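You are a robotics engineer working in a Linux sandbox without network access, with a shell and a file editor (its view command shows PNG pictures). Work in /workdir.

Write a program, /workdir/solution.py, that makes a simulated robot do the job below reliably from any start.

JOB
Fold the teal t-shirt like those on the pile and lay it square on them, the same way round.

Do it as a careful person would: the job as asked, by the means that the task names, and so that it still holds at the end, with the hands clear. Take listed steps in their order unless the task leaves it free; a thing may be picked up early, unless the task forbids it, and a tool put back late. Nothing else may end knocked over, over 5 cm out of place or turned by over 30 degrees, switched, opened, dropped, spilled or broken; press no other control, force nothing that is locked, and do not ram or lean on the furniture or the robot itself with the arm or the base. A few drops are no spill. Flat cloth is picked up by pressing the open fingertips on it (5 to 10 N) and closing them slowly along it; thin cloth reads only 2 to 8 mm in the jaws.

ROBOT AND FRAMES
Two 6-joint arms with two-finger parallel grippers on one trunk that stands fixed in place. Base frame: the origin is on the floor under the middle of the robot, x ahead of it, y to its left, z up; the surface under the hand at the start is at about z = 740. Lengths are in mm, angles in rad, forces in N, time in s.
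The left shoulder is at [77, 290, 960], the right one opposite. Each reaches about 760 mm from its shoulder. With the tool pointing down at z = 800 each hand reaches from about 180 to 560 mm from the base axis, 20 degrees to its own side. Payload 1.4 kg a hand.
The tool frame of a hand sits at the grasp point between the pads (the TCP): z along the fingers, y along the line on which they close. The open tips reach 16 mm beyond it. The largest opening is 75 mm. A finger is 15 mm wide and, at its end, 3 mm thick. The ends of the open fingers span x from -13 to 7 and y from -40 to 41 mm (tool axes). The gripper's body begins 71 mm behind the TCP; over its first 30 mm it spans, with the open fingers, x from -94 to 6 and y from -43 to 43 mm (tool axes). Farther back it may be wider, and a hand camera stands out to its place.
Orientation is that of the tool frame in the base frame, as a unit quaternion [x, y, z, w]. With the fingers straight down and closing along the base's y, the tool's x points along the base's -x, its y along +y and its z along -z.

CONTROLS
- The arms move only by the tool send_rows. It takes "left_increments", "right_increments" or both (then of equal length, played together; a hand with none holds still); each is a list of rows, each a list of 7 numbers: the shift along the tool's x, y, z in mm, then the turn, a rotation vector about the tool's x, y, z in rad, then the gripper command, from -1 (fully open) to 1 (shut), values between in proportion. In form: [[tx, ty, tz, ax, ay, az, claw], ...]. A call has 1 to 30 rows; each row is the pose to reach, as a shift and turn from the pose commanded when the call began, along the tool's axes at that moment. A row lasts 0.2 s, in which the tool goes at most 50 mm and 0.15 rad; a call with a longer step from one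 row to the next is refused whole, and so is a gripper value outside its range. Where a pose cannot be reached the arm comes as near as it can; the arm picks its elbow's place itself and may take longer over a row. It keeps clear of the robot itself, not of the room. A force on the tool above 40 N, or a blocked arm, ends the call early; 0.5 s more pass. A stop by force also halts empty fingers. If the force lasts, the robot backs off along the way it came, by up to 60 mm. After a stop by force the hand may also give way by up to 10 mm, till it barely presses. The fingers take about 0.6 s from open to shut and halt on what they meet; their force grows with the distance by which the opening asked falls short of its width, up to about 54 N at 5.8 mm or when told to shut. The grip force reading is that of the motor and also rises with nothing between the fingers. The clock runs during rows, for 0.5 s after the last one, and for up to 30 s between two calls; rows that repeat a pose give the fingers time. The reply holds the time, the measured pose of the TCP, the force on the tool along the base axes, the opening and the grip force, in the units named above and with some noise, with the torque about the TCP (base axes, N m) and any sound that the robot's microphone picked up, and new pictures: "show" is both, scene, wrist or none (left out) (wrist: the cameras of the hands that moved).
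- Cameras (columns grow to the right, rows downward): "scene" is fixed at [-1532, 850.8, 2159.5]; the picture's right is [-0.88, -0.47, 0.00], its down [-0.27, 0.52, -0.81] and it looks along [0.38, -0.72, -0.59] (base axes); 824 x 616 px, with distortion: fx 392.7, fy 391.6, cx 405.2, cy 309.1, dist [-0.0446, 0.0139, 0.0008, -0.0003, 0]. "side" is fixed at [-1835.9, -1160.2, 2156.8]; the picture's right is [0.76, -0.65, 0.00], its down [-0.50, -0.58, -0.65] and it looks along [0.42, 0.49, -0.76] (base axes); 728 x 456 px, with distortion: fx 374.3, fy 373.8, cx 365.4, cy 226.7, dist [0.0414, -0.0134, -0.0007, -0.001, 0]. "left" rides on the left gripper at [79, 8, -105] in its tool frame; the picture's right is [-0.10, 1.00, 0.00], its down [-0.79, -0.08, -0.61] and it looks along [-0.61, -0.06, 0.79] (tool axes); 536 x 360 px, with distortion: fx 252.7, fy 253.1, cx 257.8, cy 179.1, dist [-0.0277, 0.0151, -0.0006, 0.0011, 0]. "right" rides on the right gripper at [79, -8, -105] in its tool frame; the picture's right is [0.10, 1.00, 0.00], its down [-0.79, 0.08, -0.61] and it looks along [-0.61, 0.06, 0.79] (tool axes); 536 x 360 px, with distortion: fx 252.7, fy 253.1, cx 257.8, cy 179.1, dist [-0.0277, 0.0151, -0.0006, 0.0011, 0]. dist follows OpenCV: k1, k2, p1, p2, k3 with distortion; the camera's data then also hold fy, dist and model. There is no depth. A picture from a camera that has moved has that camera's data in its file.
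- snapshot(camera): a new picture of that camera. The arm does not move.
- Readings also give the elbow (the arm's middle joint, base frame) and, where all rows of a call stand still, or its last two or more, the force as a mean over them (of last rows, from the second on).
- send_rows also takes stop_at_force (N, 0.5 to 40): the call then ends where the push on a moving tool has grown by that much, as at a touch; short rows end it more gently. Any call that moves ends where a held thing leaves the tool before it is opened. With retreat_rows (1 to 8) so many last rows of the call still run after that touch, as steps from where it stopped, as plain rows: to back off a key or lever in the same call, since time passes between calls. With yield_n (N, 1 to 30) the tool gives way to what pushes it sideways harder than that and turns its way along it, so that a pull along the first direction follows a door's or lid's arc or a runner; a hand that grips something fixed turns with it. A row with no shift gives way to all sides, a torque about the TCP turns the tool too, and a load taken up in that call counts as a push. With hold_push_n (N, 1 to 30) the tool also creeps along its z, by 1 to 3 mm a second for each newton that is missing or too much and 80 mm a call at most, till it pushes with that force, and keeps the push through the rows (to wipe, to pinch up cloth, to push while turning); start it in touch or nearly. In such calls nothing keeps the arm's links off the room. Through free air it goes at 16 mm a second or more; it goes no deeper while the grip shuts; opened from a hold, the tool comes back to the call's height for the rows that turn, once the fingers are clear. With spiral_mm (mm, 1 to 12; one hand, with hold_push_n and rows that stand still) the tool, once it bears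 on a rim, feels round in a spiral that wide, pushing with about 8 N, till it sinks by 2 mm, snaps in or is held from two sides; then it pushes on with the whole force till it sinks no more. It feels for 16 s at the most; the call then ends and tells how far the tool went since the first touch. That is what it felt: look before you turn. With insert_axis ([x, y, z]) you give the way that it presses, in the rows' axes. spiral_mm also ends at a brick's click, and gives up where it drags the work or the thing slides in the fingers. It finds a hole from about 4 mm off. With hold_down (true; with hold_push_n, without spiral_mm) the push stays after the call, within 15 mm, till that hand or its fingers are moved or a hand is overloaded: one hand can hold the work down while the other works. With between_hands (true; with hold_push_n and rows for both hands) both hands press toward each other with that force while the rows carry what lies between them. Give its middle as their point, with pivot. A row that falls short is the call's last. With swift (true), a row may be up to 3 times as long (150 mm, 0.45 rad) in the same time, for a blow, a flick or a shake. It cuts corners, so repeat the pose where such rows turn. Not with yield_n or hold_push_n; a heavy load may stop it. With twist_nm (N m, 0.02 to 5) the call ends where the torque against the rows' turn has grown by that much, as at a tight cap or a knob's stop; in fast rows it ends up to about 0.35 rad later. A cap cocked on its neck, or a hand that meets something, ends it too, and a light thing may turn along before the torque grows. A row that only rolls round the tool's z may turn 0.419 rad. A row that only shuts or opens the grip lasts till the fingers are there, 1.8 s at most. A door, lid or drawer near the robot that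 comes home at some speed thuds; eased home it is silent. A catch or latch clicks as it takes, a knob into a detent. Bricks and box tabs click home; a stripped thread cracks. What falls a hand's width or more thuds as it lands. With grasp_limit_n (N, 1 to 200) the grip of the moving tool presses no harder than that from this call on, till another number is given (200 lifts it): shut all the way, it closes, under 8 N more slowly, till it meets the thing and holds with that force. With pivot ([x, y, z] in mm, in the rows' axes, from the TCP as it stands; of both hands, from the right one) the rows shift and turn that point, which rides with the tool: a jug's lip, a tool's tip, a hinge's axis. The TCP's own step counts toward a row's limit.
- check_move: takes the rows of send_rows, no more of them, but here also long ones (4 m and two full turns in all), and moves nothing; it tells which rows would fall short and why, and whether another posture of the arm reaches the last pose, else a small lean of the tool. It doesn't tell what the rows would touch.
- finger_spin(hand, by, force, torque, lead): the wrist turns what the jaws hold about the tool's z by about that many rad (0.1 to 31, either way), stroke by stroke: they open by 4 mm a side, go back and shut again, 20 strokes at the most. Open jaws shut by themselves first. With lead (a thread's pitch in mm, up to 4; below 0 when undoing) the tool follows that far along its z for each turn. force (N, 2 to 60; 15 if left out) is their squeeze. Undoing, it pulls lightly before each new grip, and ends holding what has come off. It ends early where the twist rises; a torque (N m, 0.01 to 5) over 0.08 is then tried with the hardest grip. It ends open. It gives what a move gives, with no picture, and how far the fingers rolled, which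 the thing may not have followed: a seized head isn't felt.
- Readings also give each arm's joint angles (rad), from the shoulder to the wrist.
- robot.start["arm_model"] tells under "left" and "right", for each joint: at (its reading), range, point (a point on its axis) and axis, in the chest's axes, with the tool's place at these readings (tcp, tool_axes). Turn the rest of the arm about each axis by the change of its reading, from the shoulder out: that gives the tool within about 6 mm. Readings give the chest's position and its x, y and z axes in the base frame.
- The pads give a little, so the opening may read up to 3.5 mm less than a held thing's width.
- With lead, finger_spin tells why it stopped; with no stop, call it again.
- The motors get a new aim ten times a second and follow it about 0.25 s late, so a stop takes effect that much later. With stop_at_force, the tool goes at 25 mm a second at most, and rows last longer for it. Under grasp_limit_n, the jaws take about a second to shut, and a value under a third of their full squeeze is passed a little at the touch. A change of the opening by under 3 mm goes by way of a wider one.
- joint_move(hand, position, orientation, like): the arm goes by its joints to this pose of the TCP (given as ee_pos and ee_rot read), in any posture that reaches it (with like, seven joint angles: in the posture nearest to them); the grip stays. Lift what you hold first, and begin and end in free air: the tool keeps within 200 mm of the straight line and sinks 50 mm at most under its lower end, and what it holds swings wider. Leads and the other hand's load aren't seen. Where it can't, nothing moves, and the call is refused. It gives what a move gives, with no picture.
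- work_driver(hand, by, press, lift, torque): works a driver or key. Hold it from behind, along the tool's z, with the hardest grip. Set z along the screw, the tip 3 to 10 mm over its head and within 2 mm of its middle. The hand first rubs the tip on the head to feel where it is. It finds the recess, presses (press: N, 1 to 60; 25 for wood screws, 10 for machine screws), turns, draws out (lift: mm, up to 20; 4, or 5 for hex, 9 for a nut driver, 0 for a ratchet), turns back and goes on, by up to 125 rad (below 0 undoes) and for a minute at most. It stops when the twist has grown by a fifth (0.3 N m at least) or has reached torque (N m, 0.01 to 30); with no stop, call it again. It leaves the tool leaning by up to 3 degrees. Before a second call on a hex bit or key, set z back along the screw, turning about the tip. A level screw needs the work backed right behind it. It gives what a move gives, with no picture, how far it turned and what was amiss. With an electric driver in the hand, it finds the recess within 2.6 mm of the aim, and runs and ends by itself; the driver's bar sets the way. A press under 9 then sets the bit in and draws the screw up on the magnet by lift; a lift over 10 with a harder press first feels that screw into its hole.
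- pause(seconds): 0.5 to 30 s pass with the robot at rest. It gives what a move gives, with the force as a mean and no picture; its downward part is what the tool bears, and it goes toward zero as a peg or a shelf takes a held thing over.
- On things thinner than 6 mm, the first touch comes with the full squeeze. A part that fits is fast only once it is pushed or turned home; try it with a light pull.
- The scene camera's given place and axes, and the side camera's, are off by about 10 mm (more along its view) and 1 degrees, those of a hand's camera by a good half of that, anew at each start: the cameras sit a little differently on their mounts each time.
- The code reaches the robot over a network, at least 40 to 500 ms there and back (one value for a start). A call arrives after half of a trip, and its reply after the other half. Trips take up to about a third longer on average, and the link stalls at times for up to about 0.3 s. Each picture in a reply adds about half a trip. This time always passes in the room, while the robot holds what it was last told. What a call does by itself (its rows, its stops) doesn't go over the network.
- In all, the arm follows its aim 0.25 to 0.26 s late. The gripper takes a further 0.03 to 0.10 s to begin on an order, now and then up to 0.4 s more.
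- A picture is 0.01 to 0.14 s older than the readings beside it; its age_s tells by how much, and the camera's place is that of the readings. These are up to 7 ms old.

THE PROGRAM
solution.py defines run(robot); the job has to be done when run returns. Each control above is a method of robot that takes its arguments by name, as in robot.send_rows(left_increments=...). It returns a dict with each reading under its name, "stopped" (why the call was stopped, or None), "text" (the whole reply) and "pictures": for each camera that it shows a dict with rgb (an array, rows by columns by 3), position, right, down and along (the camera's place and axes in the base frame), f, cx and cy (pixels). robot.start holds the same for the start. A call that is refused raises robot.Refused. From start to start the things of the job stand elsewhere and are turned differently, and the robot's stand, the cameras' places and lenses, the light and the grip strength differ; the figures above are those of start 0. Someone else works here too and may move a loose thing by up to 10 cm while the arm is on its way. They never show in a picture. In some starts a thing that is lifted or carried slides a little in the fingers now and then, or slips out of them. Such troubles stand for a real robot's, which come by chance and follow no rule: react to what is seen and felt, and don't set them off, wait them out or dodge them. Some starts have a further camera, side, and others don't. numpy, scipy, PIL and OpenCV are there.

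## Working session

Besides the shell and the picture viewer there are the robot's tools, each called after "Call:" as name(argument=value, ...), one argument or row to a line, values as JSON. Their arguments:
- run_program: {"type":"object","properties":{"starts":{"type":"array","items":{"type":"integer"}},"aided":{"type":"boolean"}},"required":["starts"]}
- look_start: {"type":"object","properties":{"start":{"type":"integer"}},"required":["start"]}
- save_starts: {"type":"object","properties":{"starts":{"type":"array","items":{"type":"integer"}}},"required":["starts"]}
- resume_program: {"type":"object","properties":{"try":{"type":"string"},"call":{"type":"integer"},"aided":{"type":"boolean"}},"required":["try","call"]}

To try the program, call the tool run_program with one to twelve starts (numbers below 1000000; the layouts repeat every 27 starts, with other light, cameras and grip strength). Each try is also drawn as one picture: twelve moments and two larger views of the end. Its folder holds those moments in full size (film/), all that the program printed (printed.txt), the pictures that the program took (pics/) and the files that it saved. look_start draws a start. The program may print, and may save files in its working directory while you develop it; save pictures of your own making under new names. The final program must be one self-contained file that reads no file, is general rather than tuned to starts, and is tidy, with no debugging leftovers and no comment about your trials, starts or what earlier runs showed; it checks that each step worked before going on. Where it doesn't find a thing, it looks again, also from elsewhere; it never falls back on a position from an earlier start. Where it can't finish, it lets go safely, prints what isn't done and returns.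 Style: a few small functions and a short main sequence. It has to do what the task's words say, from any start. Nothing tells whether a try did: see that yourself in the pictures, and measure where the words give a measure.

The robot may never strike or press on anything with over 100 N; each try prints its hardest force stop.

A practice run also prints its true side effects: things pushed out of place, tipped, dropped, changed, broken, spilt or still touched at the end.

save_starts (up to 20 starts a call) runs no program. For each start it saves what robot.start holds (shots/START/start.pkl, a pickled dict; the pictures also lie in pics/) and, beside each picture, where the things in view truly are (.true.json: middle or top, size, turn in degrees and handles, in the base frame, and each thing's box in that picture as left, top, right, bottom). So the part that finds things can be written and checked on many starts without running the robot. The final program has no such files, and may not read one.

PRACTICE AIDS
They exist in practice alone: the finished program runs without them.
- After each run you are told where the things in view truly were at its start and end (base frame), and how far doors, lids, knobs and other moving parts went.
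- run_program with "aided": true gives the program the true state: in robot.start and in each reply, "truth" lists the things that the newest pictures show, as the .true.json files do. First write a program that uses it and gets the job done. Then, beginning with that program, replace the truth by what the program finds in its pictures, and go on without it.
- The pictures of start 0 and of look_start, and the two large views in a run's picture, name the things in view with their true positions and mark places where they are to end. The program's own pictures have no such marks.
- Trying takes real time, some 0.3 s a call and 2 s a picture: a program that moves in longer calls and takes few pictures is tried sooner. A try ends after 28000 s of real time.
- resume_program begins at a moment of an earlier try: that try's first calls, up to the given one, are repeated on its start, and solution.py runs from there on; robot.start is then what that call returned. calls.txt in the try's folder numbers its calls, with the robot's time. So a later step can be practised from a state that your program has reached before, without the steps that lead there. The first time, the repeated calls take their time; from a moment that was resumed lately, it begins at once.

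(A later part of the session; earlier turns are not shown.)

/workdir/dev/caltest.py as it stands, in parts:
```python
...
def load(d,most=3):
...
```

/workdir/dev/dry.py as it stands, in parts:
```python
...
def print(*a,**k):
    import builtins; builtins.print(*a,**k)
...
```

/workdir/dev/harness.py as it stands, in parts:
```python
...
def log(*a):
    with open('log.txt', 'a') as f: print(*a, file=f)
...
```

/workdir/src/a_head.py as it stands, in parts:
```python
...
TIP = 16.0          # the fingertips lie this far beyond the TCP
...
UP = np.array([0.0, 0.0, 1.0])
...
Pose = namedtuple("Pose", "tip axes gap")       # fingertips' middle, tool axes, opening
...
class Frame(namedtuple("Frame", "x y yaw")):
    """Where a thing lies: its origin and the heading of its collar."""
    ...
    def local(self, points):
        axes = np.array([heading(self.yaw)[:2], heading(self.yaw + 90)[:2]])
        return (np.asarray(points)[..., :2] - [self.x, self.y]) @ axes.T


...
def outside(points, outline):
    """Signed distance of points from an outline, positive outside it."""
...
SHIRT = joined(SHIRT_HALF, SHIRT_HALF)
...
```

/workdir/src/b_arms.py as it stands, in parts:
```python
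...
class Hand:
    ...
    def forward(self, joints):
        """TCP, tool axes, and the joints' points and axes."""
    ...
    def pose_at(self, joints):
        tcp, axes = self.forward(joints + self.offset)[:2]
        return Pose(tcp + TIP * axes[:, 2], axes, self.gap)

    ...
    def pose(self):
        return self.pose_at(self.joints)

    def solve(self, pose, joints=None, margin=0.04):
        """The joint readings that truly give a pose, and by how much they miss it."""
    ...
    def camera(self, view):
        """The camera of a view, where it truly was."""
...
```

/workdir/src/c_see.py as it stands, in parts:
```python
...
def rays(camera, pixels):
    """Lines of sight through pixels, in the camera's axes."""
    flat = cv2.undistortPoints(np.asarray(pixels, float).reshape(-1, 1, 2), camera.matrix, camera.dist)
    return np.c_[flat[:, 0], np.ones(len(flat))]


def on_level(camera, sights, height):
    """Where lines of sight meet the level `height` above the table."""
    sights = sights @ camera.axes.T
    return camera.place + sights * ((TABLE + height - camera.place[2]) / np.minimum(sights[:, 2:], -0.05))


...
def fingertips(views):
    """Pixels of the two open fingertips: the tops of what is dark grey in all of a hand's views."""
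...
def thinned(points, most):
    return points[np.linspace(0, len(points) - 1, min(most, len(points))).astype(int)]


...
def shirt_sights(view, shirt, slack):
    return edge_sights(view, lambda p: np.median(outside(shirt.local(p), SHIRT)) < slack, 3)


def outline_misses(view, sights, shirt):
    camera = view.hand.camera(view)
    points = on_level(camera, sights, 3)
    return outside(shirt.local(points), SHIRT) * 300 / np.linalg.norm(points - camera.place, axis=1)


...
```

View /workdir/dev/s.png

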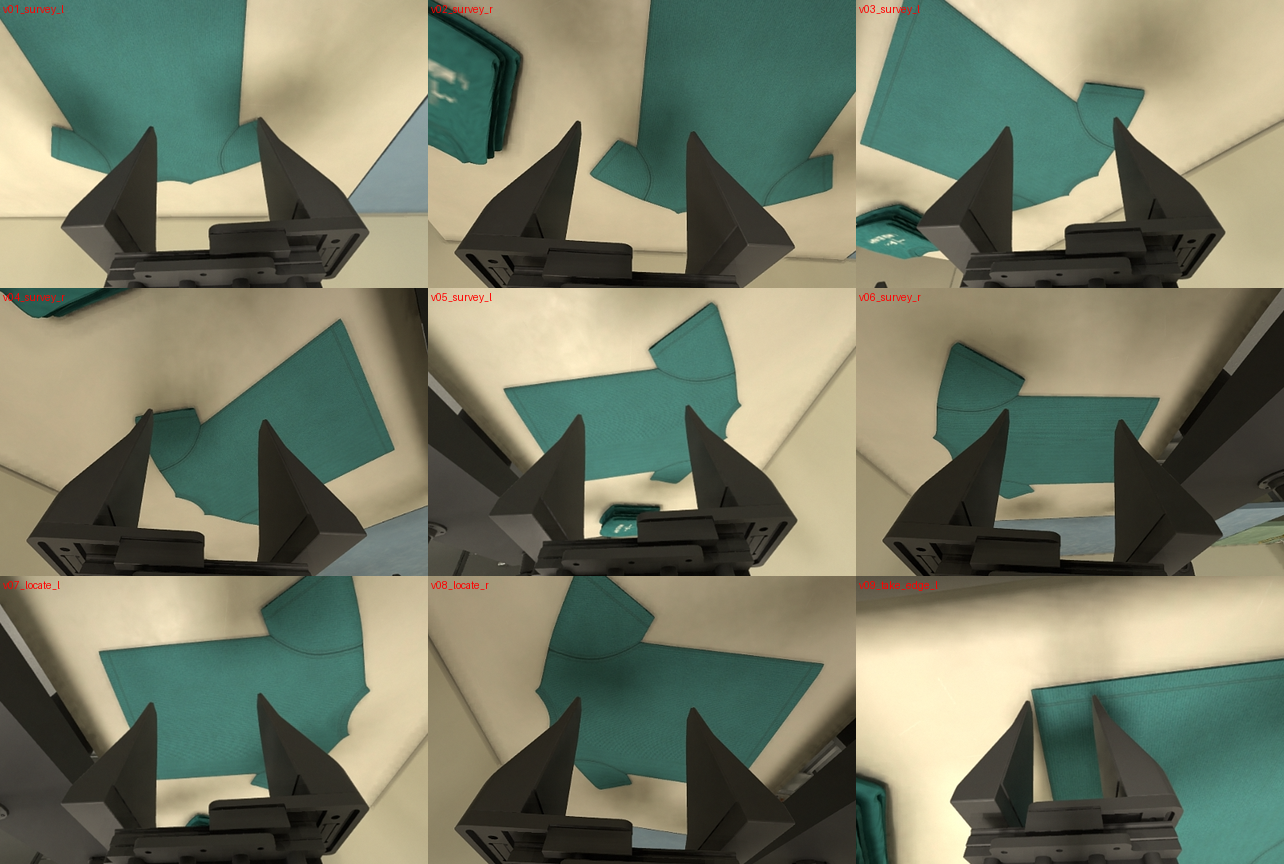

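```bash
cd /workdir && python3 dev/caltest.py runs/030_start* 2>&1 | cut -c1-220; for r in runs/030_start*; do echo $r $(grep -m1 '^< survey' $r/log.txt) ; grep 'edge_shift' $r/log.txt | cut -c19-36 | tr '\n' ' '; echo; done
```

```text
13 guess [ 7.7 -0.1  2. ] fit [-12.7   0.1  -0.4] miss [0.4 0.3 0.5 0.6 0.4 0.5] [ 0.8 -1.9  3.  -1.4 -0.2 -2.3] [ 1.5 -0.5  1.5  0.9  1.8  0.5] 9.0s
15 guess [-12.1   9.3   0.3] fit [-1.9  3.7 -1.3] miss [0.2 0.3 0.2 0.5 0.4 0.5] [ 0.1 -2.1  2.5 -3.8 -1.1 -0.4] [ 1.1 -0.9  1.3 -0.6  1.8  2.5] 7.8s
16 guess [-13.4  -6.4   0.5] fit [-3.2 -0.3  0.6] miss [0.4 0.4 1.1 0.3 0.4 0.5] [ 0.8 -1.8  2.4 -2.1  0.7 -0.4] [ 0.2 -1.3  1.9 -1.8 -0.8  1.1] 8.0s
19 guess [12.2  3.2 -1. ] fit [-12.2  -5.3   1.2] miss [0.4 0.2 0.5 0.4 0.3 0.4] [-0.9  0.6  0.2  3.8 -2.7 -1.9] [ 0.8 -1.4  2.2 -1.3  0.1 -1.7] 9.5s
20 guess [ 0.2  9.5 -0.4] fit [-12.1  -0.1  -1.4] miss [0.5 0.4 0.5 0.6 0.4 0.5] [ 0.2 -2.3  3.3 -1.3 -2.1  0.2] [ 0.4 -0.6  1.5  2.3  0.5  0.9] 8.6s
21 guess [23.5 -6.2  2.1] fit [-20.3   6.3  -0.9] miss [0.5 0.5 0.8 0.8 0.5 0.6] [ 0.8 -1.4  2.8 -0.1  1.2 -1.5] [ 0.  -0.4  2.   3.1 -2.5 -0.4] 9.5s
22 guess [ 0.2 11.5 -2.9] fit [-14.6  -0.7   0.1] miss [0.2 0.3 0.4 0.8 0.3 0.6] [ 0.4 -0.4  1.2  1.4  0.3  2.6] [ 1.5 -1.1  2.1 -0.3  2.7  2.8] 9.0s
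23 guess [-14.9  -9.    2.5] fit [-4.9  4.  -1.8] miss [0.7 0.3 0.3 0.8 0.5 0.5] [ 1.1 -2.4  2.8 -3.9  1.3 -1.4] [ 1.1 -0.3  1.2  0.4  1.9  0.2] 9.5s
24 guess [-6.   8.7 -3.7] fit [-5.6 -1.7 -1.3] miss [0.2 0.3 0.3 0.6 0.4 0.4] [ 0.8 -1.4  2.  -1.4 -0.2  3.5] [-0.8  1.5 -0.5  4.  -0.7  0.3] 9.1s
3 guess [-18.6  -0.8  -1.3] fit [-4.  -1.2 -0.3] miss [0.4 0.4 0.6 0.3 0.4 0.5] [ 0.8 -2.   2.5 -2.6  0.7  1.8] [ 0.5 -1.2  1.8 -1.2  0.1  0.1] 7.8s
5 guess [-6.6 -6.6  4.1] fit [-1.9  8.1 -3.1] miss [0.3 0.3 0.3 0.7 0.5 0.6] [ 0.9 -3.2  3.9 -6.8 -0.2 -0.6] [-0.8  0.9 -0.   2.7 -1.4  4.2] 10.1s
7 guess [ 15.3 -17.9   1.1] fit [-20.9   0.8  -0.7] miss [0.4 0.4 0.5 0.7 0.5 0.7] [ 1.4 -0.4  1.2  2.4  2.4  0.7] [-1.2 -1.4  2.7  2.1 -3.1  2.2] 9.6s
runs/030_start13 < survey ['[181.9 23.8 8.8]', [1, -1], 186.0, 0.0]
 ['[12.1 -0.8]', '  ['[-1.4 10.4]', '  ['[-2.5 -5.4]', '  ['[-6.4 -2.1]', '  ['[-0.5 -2.6]', '  ['[-11.2   0. ]',  ['[-0.3 -7.4]', ' 
runs/030_start15 < survey ['[208.2 58. -5.5]', [1, -1], 186.0, 0.0]
 ['[19.8 -9.5]', '  ['[3.2 8.2]', 'mi  ['[-4.7 -3.9]', '  ['[-4.6 -0.4]', '  ['[ 6.1 -0.2]', '  ['[-3.7  1. ]', '  ['[-0.1 -3.2]', ' 
runs/030_start16 < survey ['[262.6 117.1 1.4]', [1, -1], 186.0, 0.0]
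 ['[ 0.3 -1.7]', '  ['[-6.1  3. ]', '  ['[7.4 3.8]', 'mi  ['[-3.5 -4. ]', '  ['[-2.4 -3.6]', '  ['[-5.   4.2]', '  ['[-0.  -0.2]', ' 
runs/030_start19 < survey ['[205.9 46.9 19.9]', [1, -1], 186.0, 0.0]
 ['[-12.7  -3.9]',  ['[-3.6 -3.7]', '  ['[-9.3  6.7]', '  ['[-8.9 -2.1]', '  ['[-0.6 11.8]', '  ['[-3.5  2. ]', '  ['[11.4 -3.7]', '  ['[-11.3   3.6]',  ['[-9.6 -0.1]', '  ['[-5.2 -0.1]', '  ['[-8.3 -0.1]', '  ['[-3.3 -0.1]', '  ['[-9.6 -0.1]', '  ['[-4.6 -0.1]', '  ['[-7.8 -4.9]', '  ['[-6.3 -0.1]', ' 
runs/030_start20 < survey ['[251.2 143.8 -17.6]', [1, -1], 186.0, 0.0]
 ['[ 5.8 -4.4]', '  ['[-10.5   7.7]',  ['[-6.2  3.4]', '  ['[-12.5  -0.6]',  ['[ 1.8 -0.1]', '  ['[-7.2 -1.5]', '  ['[0.3 5. ]', 'mi 
runs/030_start21 < survey ['[212. -27.6 5.2]', [1, -1], 186.0, 0.0]
 ['[-9.7  6.9]', '  ['[-12.1   7.1]',  ['[ 13.4 -13.7]',  ['[-5.2  7.5]', '  ['[-2.7 -0.1]', '  ['[-9.3 -1.4]', '  ['[-0.1  8.1]', ' 
runs/030_start22 < survey ['[188.4 48.9 -2.3]', [1, -1], 186.0, 0.0]
 ['[ 4.9 -2.2]', '  ['[-1.6 11.2]', '  ['[ 4.1 -0.1]', '  ['[-11.8  -1. ]',  ['[-2.5 -5.9]', '  ['[-7.1  0. ]', '  ['[0.2 5.5]', 'mi 
runs/030_start23 < survey ['[206.1 87.8 9.5]', [1, -1], 186.0, 0.0]
 ['[24.8 -1. ]', '  ['[ 4.2 17.1]', '  ['[-12.6 -12.2]',  ['[-9.6  0.9]', '  ['[6.7 0. ]', 'mi  ['[-8.   2.4]', '  ['[-0. -2.]', 'mi 
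runs/030_start24 < survey ['[262.3 187.2 -9. ]', [1, -1], 186.0, 0.0]
 ['[ 2.2 -3.1]', '  ['[-9.2  7.6]', '  ['[-10.    0.6]',  ['[-19.1  -0.7]',  ['[  2.6 -11.2]',  ['[-16.3   0. ]',  ['[0.2 3. ]', 'mi 
runs/030_start3 < survey ['[255.3 85.6 5.5]', [1, -1], 186.0, 0.0]
 ['[4.4 0.7]', 'mi  ['[-0.5  5. ]', '  ['[-1.8 -9.7]', '  ['[-8.7 -0.6]', '  ['[ 1. -0.]', 'mi  ['[-2.6 -0.4]', '  ['[-0.2 -3.5]', ' 
runs/030_start5 < survey ['[213.8 69.3 -3.6]', [1, -1], 186.0, 0.0]
 ['[ 25.4 -16.6]',  ['[ 30.5 -15.2]',  ['[ 26.3 -18.7]',  ['[ 30.4 -14.8]', 
runs/030_start7 < survey ['[203.5 52.1 2.3]', [1, -1], 186.0, 0.0]
 ['[ 3.7 -1.2]', '  ['[3.5 7.6]', 'mi  ['[ 3.2 -3.2]', '  ['[-11.8   2.9]',  ['[-2.2  0. ]', '  ['[-4.2  0. ]', '  ['[0.  1.6]', 'mi 
```

```bash
cd /workdir && cat dev/sweep.py | head -40; echo ------; cat dev/c2.py | head -60; echo -----; cat dev/pnp.py | head -40; ls runs | tr '\n' ' '; python3 - <<'E'
import pickle
st=pickle.load(open('shots/0/start.pkl','rb'))
import pprint; pprint.pprint(st['arm_model']['left'],width=200)
E
```

```text
import pickle,glob,sys,json
exec(''.join(open(f).read() for f in sorted(glob.glob('/workdir/src/[a-d]_*.py'))))
np.set_printoptions(precision=1,suppress=True,linewidth=220,formatter={'float':lambda x:f'{x:5.1f}'})
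TRUE={19:((271,-106),(165,210)),21:((253,-200),(215,130)),24:((246,25),(290,355)),3:((275,-79),(241,252))}
TAGS=['s0','s45','s90']+[f'lean {a}' for a in (-12, 0, 5, 10, 15, 25, 35, 25, 15, 10, 5, 0, -12)]+[f'reach {x}' for x in (450, 490, 520, 550, 580, 550, 520, 490)]+['turn']+[f'roll90 {a} {l}' for a, l in ((0, 0), (12, 0), (25, 0), (12, 0), (0, 0), (-12, 0), (0, 0), (0, 12), (0, 25), (0, 12), (0, 0), (0, -12), (0, 0))]
R={}
for k in TRUE:
  a,b=np.array(TRUE[k],float); d=b-a; fr=Frame(*(a+b)/2,np.degrees(np.arctan2(-d[0],d[1])))
  for side in ('left','right'):
    fs=[f for f in sorted(glob.glob(f'/workdir/runs/019_start{k}/pics/*_{side}.json')) if '/000_' not in f]
    for i,f in enumerate(fs):
        p=json.load(open(f)); rgb=cv2.imread(f[:-4]+'png')[...,::-1]
        cam=Camera(np.array([[p['f'],0,p['cx']],[0,p.get('fy',p['f']),p['cy']],[0,0,1]]),np.array(p['dist'],float),np.array([p['right'],p['down'],p['along']]).T,np.array(p['position']))
        S=np.vstack([rays(cam,q) for q in cloth_edges(rgb)]); S=thinned(S[np.abs(outside(fr.local(on_level(cam,S,3)),SHIRT))<90],150)
        def m(x):
            c=cam._replace(axes=turn(np.radians(x[:3]))@cam.axes,place=cam.place+x[3:]); P=on_level(c,S,3)
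            return np.r_[outside(fr.local(P),SHIRT)*250/np.linalg.norm(P-c.place,axis=1),x[:3]/8,x[3:]/40]
        x,miss=fitted(m,np.zeros(6),(40,8,2))
        R[k,side,i]=(x,np.percentile(miss,90),tuple(cam))
pickle.dump(R,open('/workdir/dev/sweep.pkl','wb'))
print('true-read rot x,y; left 19 21 24 3 | right 19 21 24 3')
for i,t in enumerate(TAGS):
    print(f"{t:13s}",*[''.join(f"{R[k,side,i][0][:2]}{'?' if R[k,side,i][1]>1.2 else ' '}" if (k,side,i) in R else ' '*14 for k in TRUE)+'|' for side in ('left','right')])
------
import sys; sys.argv=['x']
exec(open('dev/caltest.py').read().split("if __name__")[0])
def pnp(cam,rgb,fr,lim=90):
    S=np.vstack([rays(cam,q) for q in cloth_edges(rgb)]); P=fr.local(on_level(cam,S,3)); S=thinned(S[(np.abs(outside(P,SHIRT))<lim)&(P[:,0]>200)],150)
    def m(x):
        c=cam._replace(axes=turn(np.radians(x[:3]))@cam.axes,place=cam.place+x[3:]); P=on_level(c,S,3)
        return np.r_[outside(fr.local(P),SHIRT)*250/np.linalg.norm(P-c.place,axis=1),x[:3]/8,x[3:]/40]
    x,miss=fitted(m,np.zeros(6),(40,8,2)); return x,np.percentile(miss,90)
k,hands,views=load('runs/018_start24',9); shirt,_=calibrate(hands,views[:6],guess_shirt(views[:6])); fr=true_shirt(24)
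R=hands[1]; v=[v for v in views if v.hand is R][-1]; cam=R.camera(v); p=v.picture
old=Camera(*pickle.load(open(sorted(glob.glob('runs/018_start24/v*take_edge*.pkl'))[-1],'rb'))[0])
print('joints',v.joints.round(2).tolist(),'age',p['age_s'],'read',p['position'],'cal',cam.place,'saved',old.place,np.degrees(turn_between(old.axes,cam.axes)))
print('true-cal',pnp(cam,p['rgb'],fr))
k,hands2,views=load('runs/019_start24',99)
for v in [v for v in views if v.hand.side=='right'][3:24]:
    v=v._replace(hand=R); print(v.joints.round(2).tolist(),v.picture['age_s'],*pnp(R.camera(v),v.picture['rgb'],fr))
-----
import sys,glob,re; 
exec(open('dev/top.py').read().split("if __name__")[0]); exec(open('src/d_find.py').read())
np.set_printoptions(precision=1,suppress=True,linewidth=200)
for k in (0,54,81,3,13,18,19,21,24,26):
    t=open(f'runs/018_start{k}/log.txt').read()
    frs=[Frame(*map(float,m.split())) for m in re.findall(r'< (?:survey|find_flat) \[([^\]]*)\]',t)]
    nf=t.count('> fold_side'); frs=frs[-2:] if nf==2 else frs[-1:]
    fs=sorted(glob.glob(f'runs/018_start{k}/v*take_edge*.pkl'))[:2*nf]
    for i,f in enumerate(fs):
        if i<2 and k in (0,54,81,13,18,19,21): continue
        fr=frs[i//2]; cam,rgb,side=pickle.load(open(f,'rb')); cam=Camera(*cam)
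        S=np.vstack([rays(cam,p) for p in cloth_edges(rgb)]); P=fr.local(on_level(cam,S,3))
        s=(1 if side=='left' else -1)*(1 if i%2 else -1)
        ok=(P[:,1]*s>(20 if i%2 else 40))&(P[:,1]*s<300)&(P[:,0]<(560 if i%2 else 250))&(P[:,0]>(200 if i%2 else -60)); S=thinned(S[ok],200)
        def m(x):
            c=cam._replace(axes=turn(np.radians(x[:3]))@cam.axes,place=cam.place+x[3:]); return np.r_[outside(fr.local(on_level(c,S,3)),SHIRT),x[:3]/4,x[3:]/20]
        x,miss=fitted(m,np.zeros(6),(30,8,2))
        print(k,'hem ' if i%2==0 else 'cuff',side[0],'cam',cam.place.round(),'pitch',np.degrees(np.arctan2(cam.axes[0,2],-cam.axes[2,2])).round()-38,'rot',x[:3],'shift',x[3:],'miss',np.percentile(miss,[50,90]))
003_start3 004_start0 005_start0 006_start0 006_start16 006_start21 006_start27 006_start3 006_start54 007_start0 007_start19 007_start24 008_start0 010_start0 010_start27 010_start54 011_start0 012_start0 013_start0 013_start108 013_start27 013_start54 013_start81 014_start0 014_start108 014_start27 014_start54 014_start81 015_start0 015_start13 015_start18 015_start19 015_start24 015_start27 015_start3 015_start54 016_start54 017_start54 018_start0 018_start108 018_start13 018_start18 018_start19 018_start21 018_start24 018_start26 018_start27 018_start3 018_start54 018_start81 019_start19 019_start21 019_start24 019_start3 020_start23 021_start0 021_start12 021_start13 021_start15 021_start18 021_start19 021_start20 021_start21 021_start22 021_start23 021_start24 021_start3 022_start0 023_start0 023_start12 023_start13 023_start15 023_start19 023_start20 023_start21 023_start22 023_start23 023_start24 023_start25 023_start3 024_start0 024_start12 024_start13 024_start15 024_start19 024_start20 024_start21 024_start22 024_start23 024_start24 024_start25 024_start3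 025_start0 026_start0 027_start0 028_start0 029_start0 030_start13 030_start15 030_start16 030_start19 030_start20 030_start21 030_start22 030_start23 030_start24 030_start3 030_start5 030_start7 {'at': [0.53267, 0.25587, 0.0, 1.65335, 1.22958, 1.55858, 0.52133],
 'axis': [[0.0, 0.0, -1.0], [0.5078, 0.8615, 0.0], [0.0, 0.0, 0.0], [0.5078, 0.8615, 0.0], [0.5078, 0.8615, 0.0], [0.8615, -0.5078, 0.0028], [0.0038, 0.012, 0.9999]],
 'point': [[60.0, 300.0, -40.9], [77.2, 289.8, 0.0], [77.2, 289.8, 0.0], [134.8, 255.9, 255.4], [351.0, 128.4, 230.7], [385.2, 108.3, 156.8], [351.1, 127.9, 121.4]],
 'range': [[-2.58309, 3.01942], [-1.53589, 2.05949], [0.0, 0.0], [0.03491, 3.05433], [-1.53589, 1.53589], [0.03491, 3.10669], [-2.05949, 2.05949]],
 'slides': [False, False, False, False, False, False, False],
 'tcp': [306.6, 126.9, -9.4],
 'tool_axes': [[-0.9999, 0.0114, 0.0037], [0.0113, 0.9999, -0.012], [-0.0038, -0.012, -0.9999]]}
```

```bash
cd /workdir && timeout 550 python3 dev/sweep.py | cut -c1-150
```

```text
true-read rot x,y; left 19 21 24 3 | right 19 21 24 3
s0            [ -1.3   4.9] [  1.6   1.1] [ -0.2  -0.7] [  0.4  -2.7] | [ -0.0  -1.0] [ -0.7   5.4] [ -1.5   5.1] [  0.3  -0.4] |
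s45           [ -3.0   4.8] [  1.4   0.6] [ -0.3  -0.9] [  0.4  -2.6] | [  0.4  -1.1] [  0.8   5.2] [ -0.2   5.3] [  0.3  -0.5] |
s90           [ -3.8   4.1] [  1.3   0.8] [ -0.3  -0.1] [  0.2  -2.0] | [  0.3  -0.7] [  1.6   5.1] [  0.2   5.8] [  0.1  -0.2] |
lean -12      [ -2.6   5.2] [  1.7   0.3] [  0.3  -1.9] [  1.1  -2.6] | [  0.3  -0.6] [  2.1   5.0] [ -1.7   5.4] [  0.7  -0.4] |
lean 0        [ -1.8   5.4] [  1.8   0.7] [ -0.4  -1.4] [  0.6  -2.2] | [  0.1  -0.0] [  1.5   5.7] [ -2.0   5.6] [  0.7   0.1] |
lean 5        [ -1.5   5.4] [  1.9   0.6] [ -0.7  -1.3] [  0.4  -2.2] | [  0.0   0.1] [  1.2   5.6] [ -2.2   5.6] [  0.6   0.1] |
lean 10       [ -1.1   5.4] [  2.0   0.5] [ -1.1  -1.5] [  0.2  -2.1] | [ -0.1  -0.2] [  0.9   5.5] [ -2.4   5.3] [  0.5  -0.2] |
lean 15       [ -0.7   5.3] [  2.1   0.6] [ -1.4  -1.4] [  0.0  -2.2] | [ -0.2  -0.6] [  0.5   5.5] [ -2.7   5.0] [  0.5  -0.2] |
lean 25       [  0.1   5.4] [  2.3   0.7] [ -2.0  -1.1] [ -0.5  -2.1] | [ -0.3  -0.8] [ -1.3   5.4] [ -3.3   4.8] [  0.3   0.0] |
lean 35       [  1.1   4.8] [  2.4   0.7] [ -2.7  -1.1] [ -1.0  -2.1] | [ -0.5  -0.7] [ 20.3 -12.9]?[ -3.5   4.5] [  0.2   0.2] |
lean 25       [  0.3   5.2] [  2.3   0.5] [ -2.1  -1.3] [ -0.3  -2.2] | [ -0.3  -1.1] [ -0.4   5.0] [ -3.3   4.4] [  0.4  -0.4] |
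lean 15       [ -0.5   5.2] [  2.2   0.5] [ -1.6  -1.6] [  0.2  -2.3] | [ -0.3  -0.8] [  0.3   5.3] [ -2.8   4.8] [  0.4  -0.4] |
lean 10       [ -0.9   5.2] [  2.1   0.2] [ -1.3  -1.6] [  0.4  -2.2] | [ -0.2  -0.7] [  0.7   5.2] [ -2.6   5.0] [  0.4  -0.4] |
lean 5        [ -1.3   5.2] [  2.0   0.4] [ -0.9  -1.6] [  0.7  -2.2] | [ -0.1  -0.8] [  1.0   5.3] [ -2.3   5.2] [  0.5  -0.3] |
lean 0        [ -1.6   5.1] [  1.9   0.3] [ -0.6  -1.7] [  0.9  -2.4] | [  0.0  -0.7] [  1.2   5.1] [ -2.1   5.2] [  0.6  -0.3] |
lean -12      [ -2.3   5.1] [  1.6   0.4] [  0.4  -2.0] [  1.3  -2.5] | [  0.2  -0.7] [  1.8   4.9] [ -1.8   5.3] [  0.7  -0.5] |
reach 450     [ -1.6   5.4] [  1.8   0.8] [ -0.5  -1.3] [  0.6  -2.0] | [ -0.2  -1.1] [  1.6   5.6] [ -2.0   5.2] [  0.7   0.1] |
reach 490     [ -1.7   6.5] [  1.6   1.0] [ -0.4  -1.3] [  0.5  -2.7] | [ -0.3  -1.3] [  1.6   5.4] [ -1.8   5.6] [  0.7  -0.2] |
reach 520     [ -0.9   6.4] [  1.9   1.0] [ -0.5  -1.0] [  0.4  -2.5] | [ -0.6  -1.2] [  1.6   6.1] [ -1.7   5.9] [  0.4  -0.2] |
reach 550     [ -0.3  10.2] [  1.8   1.3] [ -1.0  -0.7] [  0.3  -2.2] | [ -0.8  -0.8] [  1.4   6.0] [ -2.8   5.2] [  0.4   0.2] |
reach 580     [ -1.7   5.2] [  1.4   1.1] [ -1.3  -0.5] [ -0.3  -1.9] | [ -1.8  -1.3] [  1.1   6.4] [ -2.8   8.0] [  0.6   0.4] |
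reach 550     [ -1.3   6.0] [  1.4   0.9] [ -1.0  -0.6] [  0.3  -2.1] | [ -0.8  -0.8] [  1.4   6.0] [ -2.4   5.4] [  0.4   0.3] |
reach 520     [ -1.7   3.6] [  1.9   1.1] [ -0.4  -1.1] [  0.5  -2.2] | [ -0.5  -1.0] [  1.7   5.7] [ -1.7   5.6] [  0.6  -0.1] |
reach 490     [ -1.8   6.6] [  1.7   1.4] [ -0.5  -0.9] [  0.6  -2.5] | [ -0.3  -1.1] [  1.6   5.6] [ -1.6   5.6] [  0.7  -0.1] |
turn          [ -2.0   5.3] [  1.9   0.5] [ -0.4  -1.1] [  0.4  -2.6] | [  0.1  -0.9] [  1.1   5.5] [ -2.0   4.9] [  0.2  -0.2] |
roll90 0 0    [ -2.4   5.6] [  1.9   0.5] [ -0.6  -0.9] [ -0.0  -2.3] | [  0.3  -0.2] [  1.2   5.8] [ -2.6   5.7] [  0.0   0.1] |
roll90 12 0   [ -1.6   5.8] [  2.0   0.7] [ -1.1  -0.9] [ -0.6  -2.2] | [  0.1  -0.1] [  0.6   5.9] [ -3.0   5.7] [  0.1   0.4] |
roll90 25 0   [ -0.4   5.9] [  2.2   0.7] [ -2.0  -1.0] [ -1.1  -2.2] | [  0.0  -0.4] [ -0.3   5.9] [ -3.6   5.5] [ -0.2   0.4] |
roll90 12 0   [ -1.4   5.6] [  2.0   0.5] [ -1.3  -1.0] [ -0.5  -2.5] | [  0.2  -0.3] [  0.5   5.7] [ -3.1   5.3] [  0.0   0.1] |
roll90 0 0    [ -2.3   5.3] [  1.7   0.3] [ -0.5  -1.1] [  0.0  -2.6] | [  0.4  -0.6] [  1.2   5.5] [ -2.5   5.3] [  0.2  -0.2] |
roll90 -12 0  [ -3.0   4.9] [  1.5  -0.0] [  0.3  -1.4] [  0.5  -2.9] | [  0.7  -0.9] [  1.8   5.3] [ -2.3   5.2] [  0.3  -0.4] |
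roll90 0 0    [ -2.5   5.6] [  1.7   0.6] [ -0.4  -0.9] [ -0.2  -2.3] | [  0.5  -0.2] [  1.4   5.8] [ -2.5   5.7] [  0.3   0.2] |
roll90 0 12   [ -2.8   4.7] [  1.9   0.5] [ -0.0  -0.4] [  0.4  -2.0] | [  0.2  -0.7] [  1.6   5.3] [ -2.5   5.6] [ -0.0  -0.2] |
roll90 0 25   [ -3.5   4.0]?[  1.7   0.5] [ -0.1  -0.4] [  0.6  -1.6] | [  0.1  -0.9] [  2.3   4.5] [ -2.5   5.6] [ -0.0  -0.3] |
roll90 0 12   [ -3.1   4.7] [  1.7   0.4] [ -0.6  -0.9] [  0.1  -1.9] | [  0.5  -0.8] [  1.9   5.0] [ -2.4   5.4] [  0.3  -0.2] |
roll90 0 0    [ -2.6   5.3] [  1.6   0.3] [ -0.5  -2.1] [ -0.1  -2.4] | [  0.6  -0.4] [  1.4   5.6] [ -2.7   5.3] [  0.4  -0.1] |
roll90 0 -12  [ -1.7   5.9] [  1.4   0.3] [ -0.3  -1.0] [ -0.3  -3.2] | [  2.5   1.4] [  1.1   6.0] [ -2.7   5.5] [  0.9   0.3] |
roll90 0 0    [ -2.3   5.6] [  1.9   0.5]               [  0.1  -2.4] | [  0.3  -0.3] [  1.1   5.8]               [  0.1   0.0] |
```

```bash
cd /workdir && cat > dev/c3.py <<'E'
import sys; sys.argv=['x']
exec(open('dev/caltest.py').read().split("if __name__")[0])
np.set_printoptions(precision=1,suppress=True,linewidth=220,formatter={'float':lambda x:f'{x:5.1f}'})
TRUE={19:((271,-106),(165,210)),21:((253,-200),(215,130)),24:((246,25),(290,355)),3:((275,-79),(241,252))}
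for k in TRUE:
  a,b=np.array(TRUE[k],float); d=b-a; fr=Frame(*(a+b)/2,np.degrees(np.arctan2(-d[0],d[1])))
  _,hands,views=load(f'runs/019_start{k}',99)
  for hand in hands:
    own=[v for v in views if v.hand is hand]; own=own[:3]+own[3::2]
    tips=rays(hand.camera(own[0]),fingertips(own[:3])); S=[shirt_sights(v,fr,60) for v in own]
    scale=np.r_[[0.06]*6,[0.01]*3,[7.]*3]
    def m(x,spread):
        hand.offset,hand.mount=np.split(x*scale,2); v=own[2]; camera,pose=hand.camera(v),hand.pose_at(v.joints)
        place,ways=(camera.place-pose.tip)@pose.axes,tips@camera.axes.T@pose.axes
        found=(place-ways*place[2]/ways[:,2:])[:,:2]
        e=np.concatenate([outline_misses(v,s,fr) for v,s in zip(own,S) if len(s)])
        return np.r_[x,2*(found-[[2.5,-40.3],[2.5,40.3]]).ravel(),np.sign(e)*np.sqrt(np.log1p((e/spread)**2))]
    x=np.zeros(12)
    for sp in (25,6,2): x=least_squares(m,x,args=(sp,),max_nfev=10).x
    m(x,2); p=hand.pose_at(own[0].joints)
    print(k,hand.side[0],np.degrees(hand.offset),np.degrees(hand.mount[:3]),hand.mount[3:],'tcp err',p.tip-TIP*p.axes[:,2]-hand.forward(own[0].joints)[0],'miss',np.percentile([np.median(np.abs(outline_misses(v,s,fr))) for v,s in zip(own,S) if len(s)],[50,90]),flush=True)
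E
timeout 570 python3 dev/c3.py
```

```text
19 l [ -2.4   2.4  -2.3   3.9  -3.3  -3.9] [  0.0  -0.2   0.5] [ -2.6  -0.5  -7.3] tcp err [ -4.0   6.9   1.2] miss [  1.9   5.5]
19 r [  0.3   0.6  -0.4  -0.5   0.1  -1.4] [  0.0  -0.5  -0.1] [ -0.8  -2.0  -1.7] tcp err [  2.4   2.0  -2.0] miss [  0.9   1.4]
21 l [  0.0   0.9  -0.3   0.2   1.1  -0.7] [ -0.4   0.3   0.4] [ -6.6  -5.5  -2.3] tcp err [  1.3   3.1  -3.2] miss [  1.5   3.7]
21 r [ -1.0   1.6  -1.1   2.9  -2.1  -1.7] [ -0.3   0.4  -0.7] [ 11.3  -1.1  -9.5] tcp err [ -5.7  -4.6  -1.3] miss [  1.6   4.3]
24 l [ -0.1   0.3  -0.1  -0.7  -0.4   3.8] [ -0.0  -0.2  -0.3] [ -1.2   3.8  -2.4] tcp err [  3.3  -4.8  -1.5] miss [  1.0   1.8]
24 r [ -2.0   3.2  -1.7   3.0  -1.1  -0.6] [ -0.1  -0.2  -1.4] [ -8.1  -2.0   2.2] tcp err [  0.1  -9.9  -7.8] miss [  1.9   3.7]
3 l [  0.6   1.0  -0.8  -1.4   0.8   1.4] [  0.1  -0.9  -1.4] [  1.4   1.4  -3.1] tcp err [  8.4  -4.8  -3.2] miss [  1.0   1.9]
3 r [  0.0   0.5  -0.1  -0.8  -0.3  -0.6] [ -0.1   0.1  -0.3] [ -0.7  -6.6  -6.0] tcp err [  2.6   2.0  -2.9] miss [  1.1   1.7]
```

```bash
cd /workdir && cat > dev/c4.py <<'E'
import sys; KS=[int(a) for a in sys.argv[1:]]; sys.argv=['x']
exec(open('dev/caltest.py').read().split("if __name__")[0])
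np.set_printoptions(precision=1,suppress=True,linewidth=220,formatter={'float':lambda x:f'{x:5.1f}'})
TRUE={19:((271,-106),(165,210)),21:((253,-200),(215,130)),24:((246,25),(290,355)),3:((275,-79),(241,252))}
def levers(hand,j):
    tcp,ax,p,h=hand.forward(j); g=tcp-100*ax[:,2]
    L=np.array([h[i]@np.cross(g-p[i],-UP) for i in range(6)])
    return L/np.array([300,300,300,100,100,100])
for k in KS:
  a,b=np.array(TRUE[k],float); d=b-a; fr=Frame(*(a+b)/2,np.degrees(np.arctan2(-d[0],d[1])))
  _,hands,views=load(f'runs/019_start{k}',99)
  own={h:[v for v in views if v.hand is h] for h in hands}; own={h:o[:3]+o[3::2] for h,o in own.items()}
  tips={h:rays(h.camera(own[h][0]),fingertips(own[h][:3])) for h in hands}
  S={h:[thinned(s,40) if len(s) else s for s in (shirt_sights(v,fr,60) for v in own[h])] for h in hands}
  LV={h:[levers(h,v.joints) for v in own[h]] for h in hands}
  scale=np.r_[[0.06]*6,[0.01]*3,[7.]*3]
  for name,sag,free,sc in (('free',0,1,0),('free+sag',1,1,0),('free+sag+scale',1,1,1)):
    cache={}
    def part(hand,xh,sg,f,s):
        key=(hand.side,xh.tobytes(),sg.tobytes(),tuple(f),s)
        if key in cache: return cache[key]
        off,hand.mount=np.split(xh*scale,2); v=own[hand][2]; hand.offset=off; camera,pose=hand.camera(v),hand.pose_at(v.joints)
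        place,ways=(camera.place-pose.tip)@pose.axes,tips[hand]@camera.axes.T@pose.axes
        found=(place-ways*place[2]/ways[:,2:])[:,:2]; P=[];D=[]
        for v,ss,l in zip(own[hand],S[hand],LV[hand]):
            if not len(ss): continue
            hand.offset=off+np.r_[0,sg,0]*l; c=hand.camera(v); p=on_level(c,ss,3); P.append(p); D.append(300/np.linalg.norm(p-c.place,axis=1))
        e=outside(f.local(np.vstack(P))/s,SHIRT)*np.concatenate(D)
        hand.offset=off+np.r_[0,sg,0]*LV[hand][0]
        cache[key]=r=(2*(found-[[2.5,-40.3],[2.5,40.3]]).ravel(),e); return r
    def m(x,spread):
        f=Frame(*(np.array(fr)+free*x[24:27])); sg=sag*np.radians(x[27:31]); s=1+sc*x[31]/100
        r=[part(h,x[12*i:12*i+12],sg,f,s) for i,h in enumerate(hands)]; e=np.concatenate([q[1] for q in r]); m.e=e
        return np.r_[x[:24],x[24:]/30,r[0][0],r[1][0],np.sign(e)*np.sqrt(np.log1p((e/spread)**2))]
    x=np.zeros(32)
    for sp in (25,6,2): x=least_squares(m,x,args=(sp,),max_nfev=10).x
    cache={}; m(x,2)
    print(k,name,'frame',x[24:27],'sag',x[27:31],'scale',x[31].round(2),'miss',np.percentile(np.abs(m.e),[50,90]))
    for hand in hands:
        p=hand.pose_at(own[hand][0].joints)
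        print('     ',hand.side[0],np.degrees(hand.offset),np.degrees(hand.mount[:3]),hand.mount[3:],'tcp err',p.tip-TIP*p.axes[:,2]-hand.forward(own[hand][0].joints)[0],flush=True)
E
(timeout 570 python3 dev/c4.py 19 21 > /tmp/a.txt 2>&1 &  timeout 570 python3 dev/c4.py 24 3 > /tmp/b.txt 2>&1; wait); cat /tmp/a.txt /tmp/b.txt
```

```text
19 free frame [-12.6   2.7   2.0] sag [  0.0   0.0   0.0   0.0] scale 0.0 miss [  0.9   2.6]
      l [ -2.9   0.9   0.7   3.7  -2.8  -2.8] [  0.0  -0.8   0.3] [  2.0  -0.3 -10.3] tcp err [-14.9  13.3  -2.2]
      r [  2.2   0.4  -0.1  -0.6   0.3  -1.7] [ -0.1  -0.6   0.1] [ -0.1  -2.3  -1.5] tcp err [ -4.4   9.6  -2.6]
19 free+sag frame [-14.2   2.1   1.8] sag [  0.9   2.5  -0.4   0.2] scale 0.0 miss [  0.8   2.4]
      l [ -2.8   0.3   0.7   3.9  -3.0  -2.9] [ -0.2  -0.5   0.2] [  0.9  -1.1  -9.9] tcp err [-16.3  12.6   0.6]
      r [  2.0  -0.9   1.3  -1.1   0.1  -1.5] [  0.2  -0.3   0.1] [ -1.8  -1.3  -0.7] tcp err [ -7.6   7.2  -0.8]
19 free+sag+scale frame [-14.9   2.1   1.9] sag [  0.9   2.3  -0.4   0.2] scale 0.25 miss [  0.8   2.4]
      l [ -2.9   0.2   0.8   3.9  -3.0  -2.9] [ -0.2  -0.4   0.2] [  1.2  -1.0 -10.3] tcp err [-16.5  13.2   0.7]
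      r [  1.9  -1.0   1.4  -1.0   0.1  -1.5] [  0.2  -0.3   0.0] [ -1.7  -1.3  -1.0] tcp err [ -7.7   6.8  -0.6]
21 free frame [-16.4  -0.7  -1.3] sag [  0.0   0.0   0.0   0.0] scale 0.0 miss [  1.0   3.1]
      l [  1.6   0.8   0.5   0.4   1.4  -1.1] [  0.1  -0.4  -0.2] [ -3.0  -4.1  -3.2] tcp err [ -5.3  -1.2  -5.4]
      r [ -1.6   1.0   0.6   3.8  -2.6  -2.1] [ -0.1  -0.4  -0.3] [ 14.8  -0.3 -11.0] tcp err [-14.3 -12.3  -2.5]
21 free+sag frame [-17.6  -0.1  -1.2] sag [  0.7   4.0  -1.0  -0.4] scale 0.0 miss [  0.9   2.5]
      l [  1.6  -0.6   1.2   0.7   1.1  -1.3] [ -0.3  -0.1  -0.5] [ -5.2  -5.4  -1.5] tcp err [ -9.8  -0.3  -1.5]
      r [ -1.4   0.3   0.9   4.1  -2.8  -2.3] [  0.3  -0.3   0.3] [ 14.0   1.1 -10.4] tcp err [-17.5 -12.0   0.2]
21 free+sag+scale frame [-21.3  -0.3  -1.2] sag [  0.8   2.3  -0.6  -0.4] scale 1.45 miss [  0.9   2.3]
      l [  1.3  -1.0   1.7   0.7   1.2  -1.4] [ -0.2  -0.1  -0.5] [ -3.7  -5.1  -3.4] tcp err [-10.9   1.9  -0.9]
      r [ -1.8  -0.3   1.3   4.1  -2.7  -2.6] [  0.2  -0.3   0.2] [ 15.5   0.6 -12.4] tcp err [-18.0 -14.9   1.6]
24 free frame [ -3.3  -9.4  -2.0] sag [  0.0   0.0   0.0   0.0] scale 0.0 miss [  1.0   2.6]
      l [  2.2   0.2   0.1  -0.9  -0.4   4.1] [ -0.1  -0.2  -0.2] [ -1.4   3.5  -2.2] tcp err [ -1.6 -15.8  -1.8]
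      r [ -2.9   2.3  -0.3   4.2  -1.0  -0.7] [ -0.8  -0.8  -0.2] [ -4.3  -3.9   0.4] tcp err [ -6.8 -19.6  -6.6]
24 free+sag frame [ -6.5  -9.1  -1.7] sag [  0.8   1.2  -0.3  -0.1] scale 0.0 miss [  0.9   2.4]
      l [  1.8  -1.1   1.5  -1.2  -0.7   3.8] [ -0.3  -0.0  -0.5] [ -2.0   3.0  -2.1] tcp err [ -5.6 -12.8  -1.0]
      r [ -2.6   0.7   1.0   3.9  -1.2  -0.7] [ -0.6  -0.4  -0.2] [ -7.2  -3.2   2.7] tcp err [-11.6 -20.1  -3.1]
24 free+sag+scale frame [ -7.1  -8.9  -1.7] sag [  0.8   1.0  -0.2  -0.2] scale 0.5 miss [  0.9   2.4]
      l [  1.6  -1.1   1.3  -1.1  -0.8   3.6] [ -0.3  -0.0  -0.5] [ -1.8   3.0  -2.4] tcp err [ -5.1 -12.0  -0.1]
      r [ -2.7   0.6   1.1   4.0  -1.1  -0.8] [ -0.6  -0.4  -0.2] [ -6.7  -3.2   2.4] tcp err [-11.8 -20.7  -2.7]
3 free frame [  3.6  -4.4  -1.1] sag [  0.0   0.0   0.0   0.0] scale 0.0 miss [  0.7   2.0]
      l [  1.5   0.6  -0.6  -2.1   0.6   1.6] [ -0.3  -0.4  -1.0] [ -1.8   0.4  -2.5] tcp err [  8.0 -10.8  -2.2]
      r [ -0.9   0.5   0.1  -0.6  -0.1  -0.7] [ -0.3  -0.2   0.1] [  0.7  -7.1  -6.1] tcp err [  4.3  -3.3  -3.4]
3 free+sag frame [  3.7  -5.0  -1.1] sag [  0.4   1.1  -0.1   0.0] scale 0.0 miss [  0.7   1.9]
      l [  1.6   0.1  -0.3  -2.1   0.5   1.4] [ -0.5  -0.2  -1.2] [ -2.7  -0.1  -1.9] tcp err [  6.8 -11.1  -0.9]
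      r [ -1.0  -0.1   0.5  -0.7  -0.2  -0.8] [ -0.2   0.1   0.1] [ -0.8  -6.6  -4.9] tcp err [  3.3  -4.3  -1.5]
3 free+sag+scale frame [  0.5  -5.3  -0.9] sag [  0.6   0.1   0.2   0.1] scale 1.01 miss [  0.6   1.7]
      l [  1.3  -0.5   0.3  -2.1   0.5   1.4] [ -0.4  -0.1  -1.1] [ -1.7   0.1  -3.4] tcp err [  5.3  -8.7  -0.1]
      r [ -1.1  -0.7   1.1  -0.8  -0.2  -0.9] [ -0.2   0.2   0.1] [ -0.1  -6.8  -6.2] tcp err [  2.1  -6.1  -0.6]
```

```bash
cd /workdir && cat > dev/c5.py <<'E'
# dataset for judging calibrations
import sys,re; sys.argv=['x']
exec(open('dev/caltest.py').read().split("if __name__")[0])
D={}
for d in sorted(glob.glob('runs/030_start*'))+['runs/024_start0','runs/024_start12','runs/024_start25']:
    k,hands,views=load(d,99); L=open(d+'/log.txt').read().split('\n')
    byhand={h.side:[v for v in views if v.hand is h] for h in hands}
    # all views of each hand (load zips, so read again)
    st=pickle.load(open(f'shots/{k}/start.pkl','rb')); allv={}
    for h in hands:
        p=st['pictures'][h.side]; tcp,ax=h.forward(h.joints)[:2]
        place=ax.T@(p['position']-tcp); looks=ax.T@np.array([p['right'],p['down'],p['along']]).T; allv[h.side]=[]
        for f in [f for f in sorted(glob.glob(f'{d}/pics/*_{h.side}.json')) if '/000_' not in f]:
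            p=json.load(open(f)); p['rgb']=cv2.imread(f[:-4]+'png')[...,::-1]
            A=Rotation.from_matrix(np.array([p['right'],p['down'],p['along']]).T@looks.T).as_matrix()
            j,e=h.solve(Pose(p['position']-A@place+TIP*A[:,2],A,75),h.zero,0)
            allv[h.side].append((j,p))
    seq=[]
    for f in sorted(glob.glob(d+'/v*.pkl')):
        cam,rgb,side=pickle.load(open(f,'rb'))
        j,p=min(allv[side],key=lambda q:np.abs(q[1]['rgb'][::9,::9].astype(int)-rgb[::9,::9]).mean())
        seq.append(dict(name=f.split('/')[-1][4:-6],side=side,joints=j,pic=p,cam=cam))
    # contacts and truths
    tk=[s for s in seq if s['name']=='take_edge']; i=0; truth=None; step=None; cur=[]
    for n,l in enumerate(L):
        if l.startswith('    truth'): truth=eval(l[10:])
        if l.startswith('> fold'): step=l[2:]; nstep=sum(x.startswith('> fold') for x in L[:n+1])
        if l.startswith('> lay'): step='lay'; nstep=9
        if l.startswith('> take_edge'):
            sides=re.findall(r' ([lr]) aim',L[n+2]); cur=tk[i:i+len(sides)]; i+=len(sides)
            for s in cur: s.update(step=step,nstep=nstep,truth=truth)
        if l.startswith('< press') and cur:
            for sd,a,e in re.findall(r'([lr]) aim \[(.*?)\] err \[(.*?)\]',L[n-1]):
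                for s in cur:
                    if s['side'][0]==sd: s['touch']=np.array(a.split(),float)+np.array(e.split(),float)
            cur=[]
    D[k]=seq
    print(k,[(s['side'][0],round(s['touch'][2]-740)) for s in tk if 'touch' in s],flush=True)
pickle.dump(D,open('dev/caldata.pkl','wb'))
E
timeout 570 python3 dev/c5.py
```

```text
13 [('l', 8), ('r', 7), ('r', 6), ('l', 6), ('l', 5), ('r', 6), ('r', 6)]
15 [('l', 12), ('r', 4), ('r', 7), ('l', 7), ('l', 5), ('r', 5), ('r', 7)]
16 [('l', 7), ('r', 12), ('r', 9), ('l', 7), ('l', 7), ('r', 8), ('r', 12)]
19 [('l', 1), ('l', 1), ('l', 1), ('r', 9), ('r', 6), ('l', -2), ('l', 6), ('r', 2), ('l', 6), ('r', 2), ('l', 6), ('r', 3), ('l', 6), ('r', 2)]
20 [('l', 11), ('r', 2), ('r', 5), ('l', 8), ('l', 8), ('r', 5), ('r', 7)]
21 [('r', 7), ('l', 3), ('l', 9), ('r', 2), ('l', 4), ('r', 7), ('r', 9)]
22 [('l', 7), ('r', 3), ('r', 8), ('l', 1), ('l', 6), ('r', 3), ('r', 8)]
23 [('l', 8), ('r', 8), ('r', 5), ('l', 8), ('l', 6), ('r', 4), ('r', 6)]
24 [('l', 5), ('r', -1), ('r', -3), ('l', 5), ('l', 6), ('r', 5), ('r', 3)]
3 [('l', 7), ('r', 10), ('r', 6), ('l', 8), ('l', 5), ('r', 5), ('r', 9)]
5 []
7 [('l', 4), ('r', 7), ('r', 10), ('l', 3), ('l', 5), ('r', 7), ('r', 10)]
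0 [('l', 2), ('r', 0), ('r', 4), ('l', 5), ('l', 5), ('r', 6), ('r', 9)]
12 [('l', 7), ('r', 8), ('r', 9), ('l', 3), ('l', 5), ('r', 7)]
25 [('l', 11), ('r', 3), ('r', 5), ('l', 6), ('l', 7), ('r', 5)]
```

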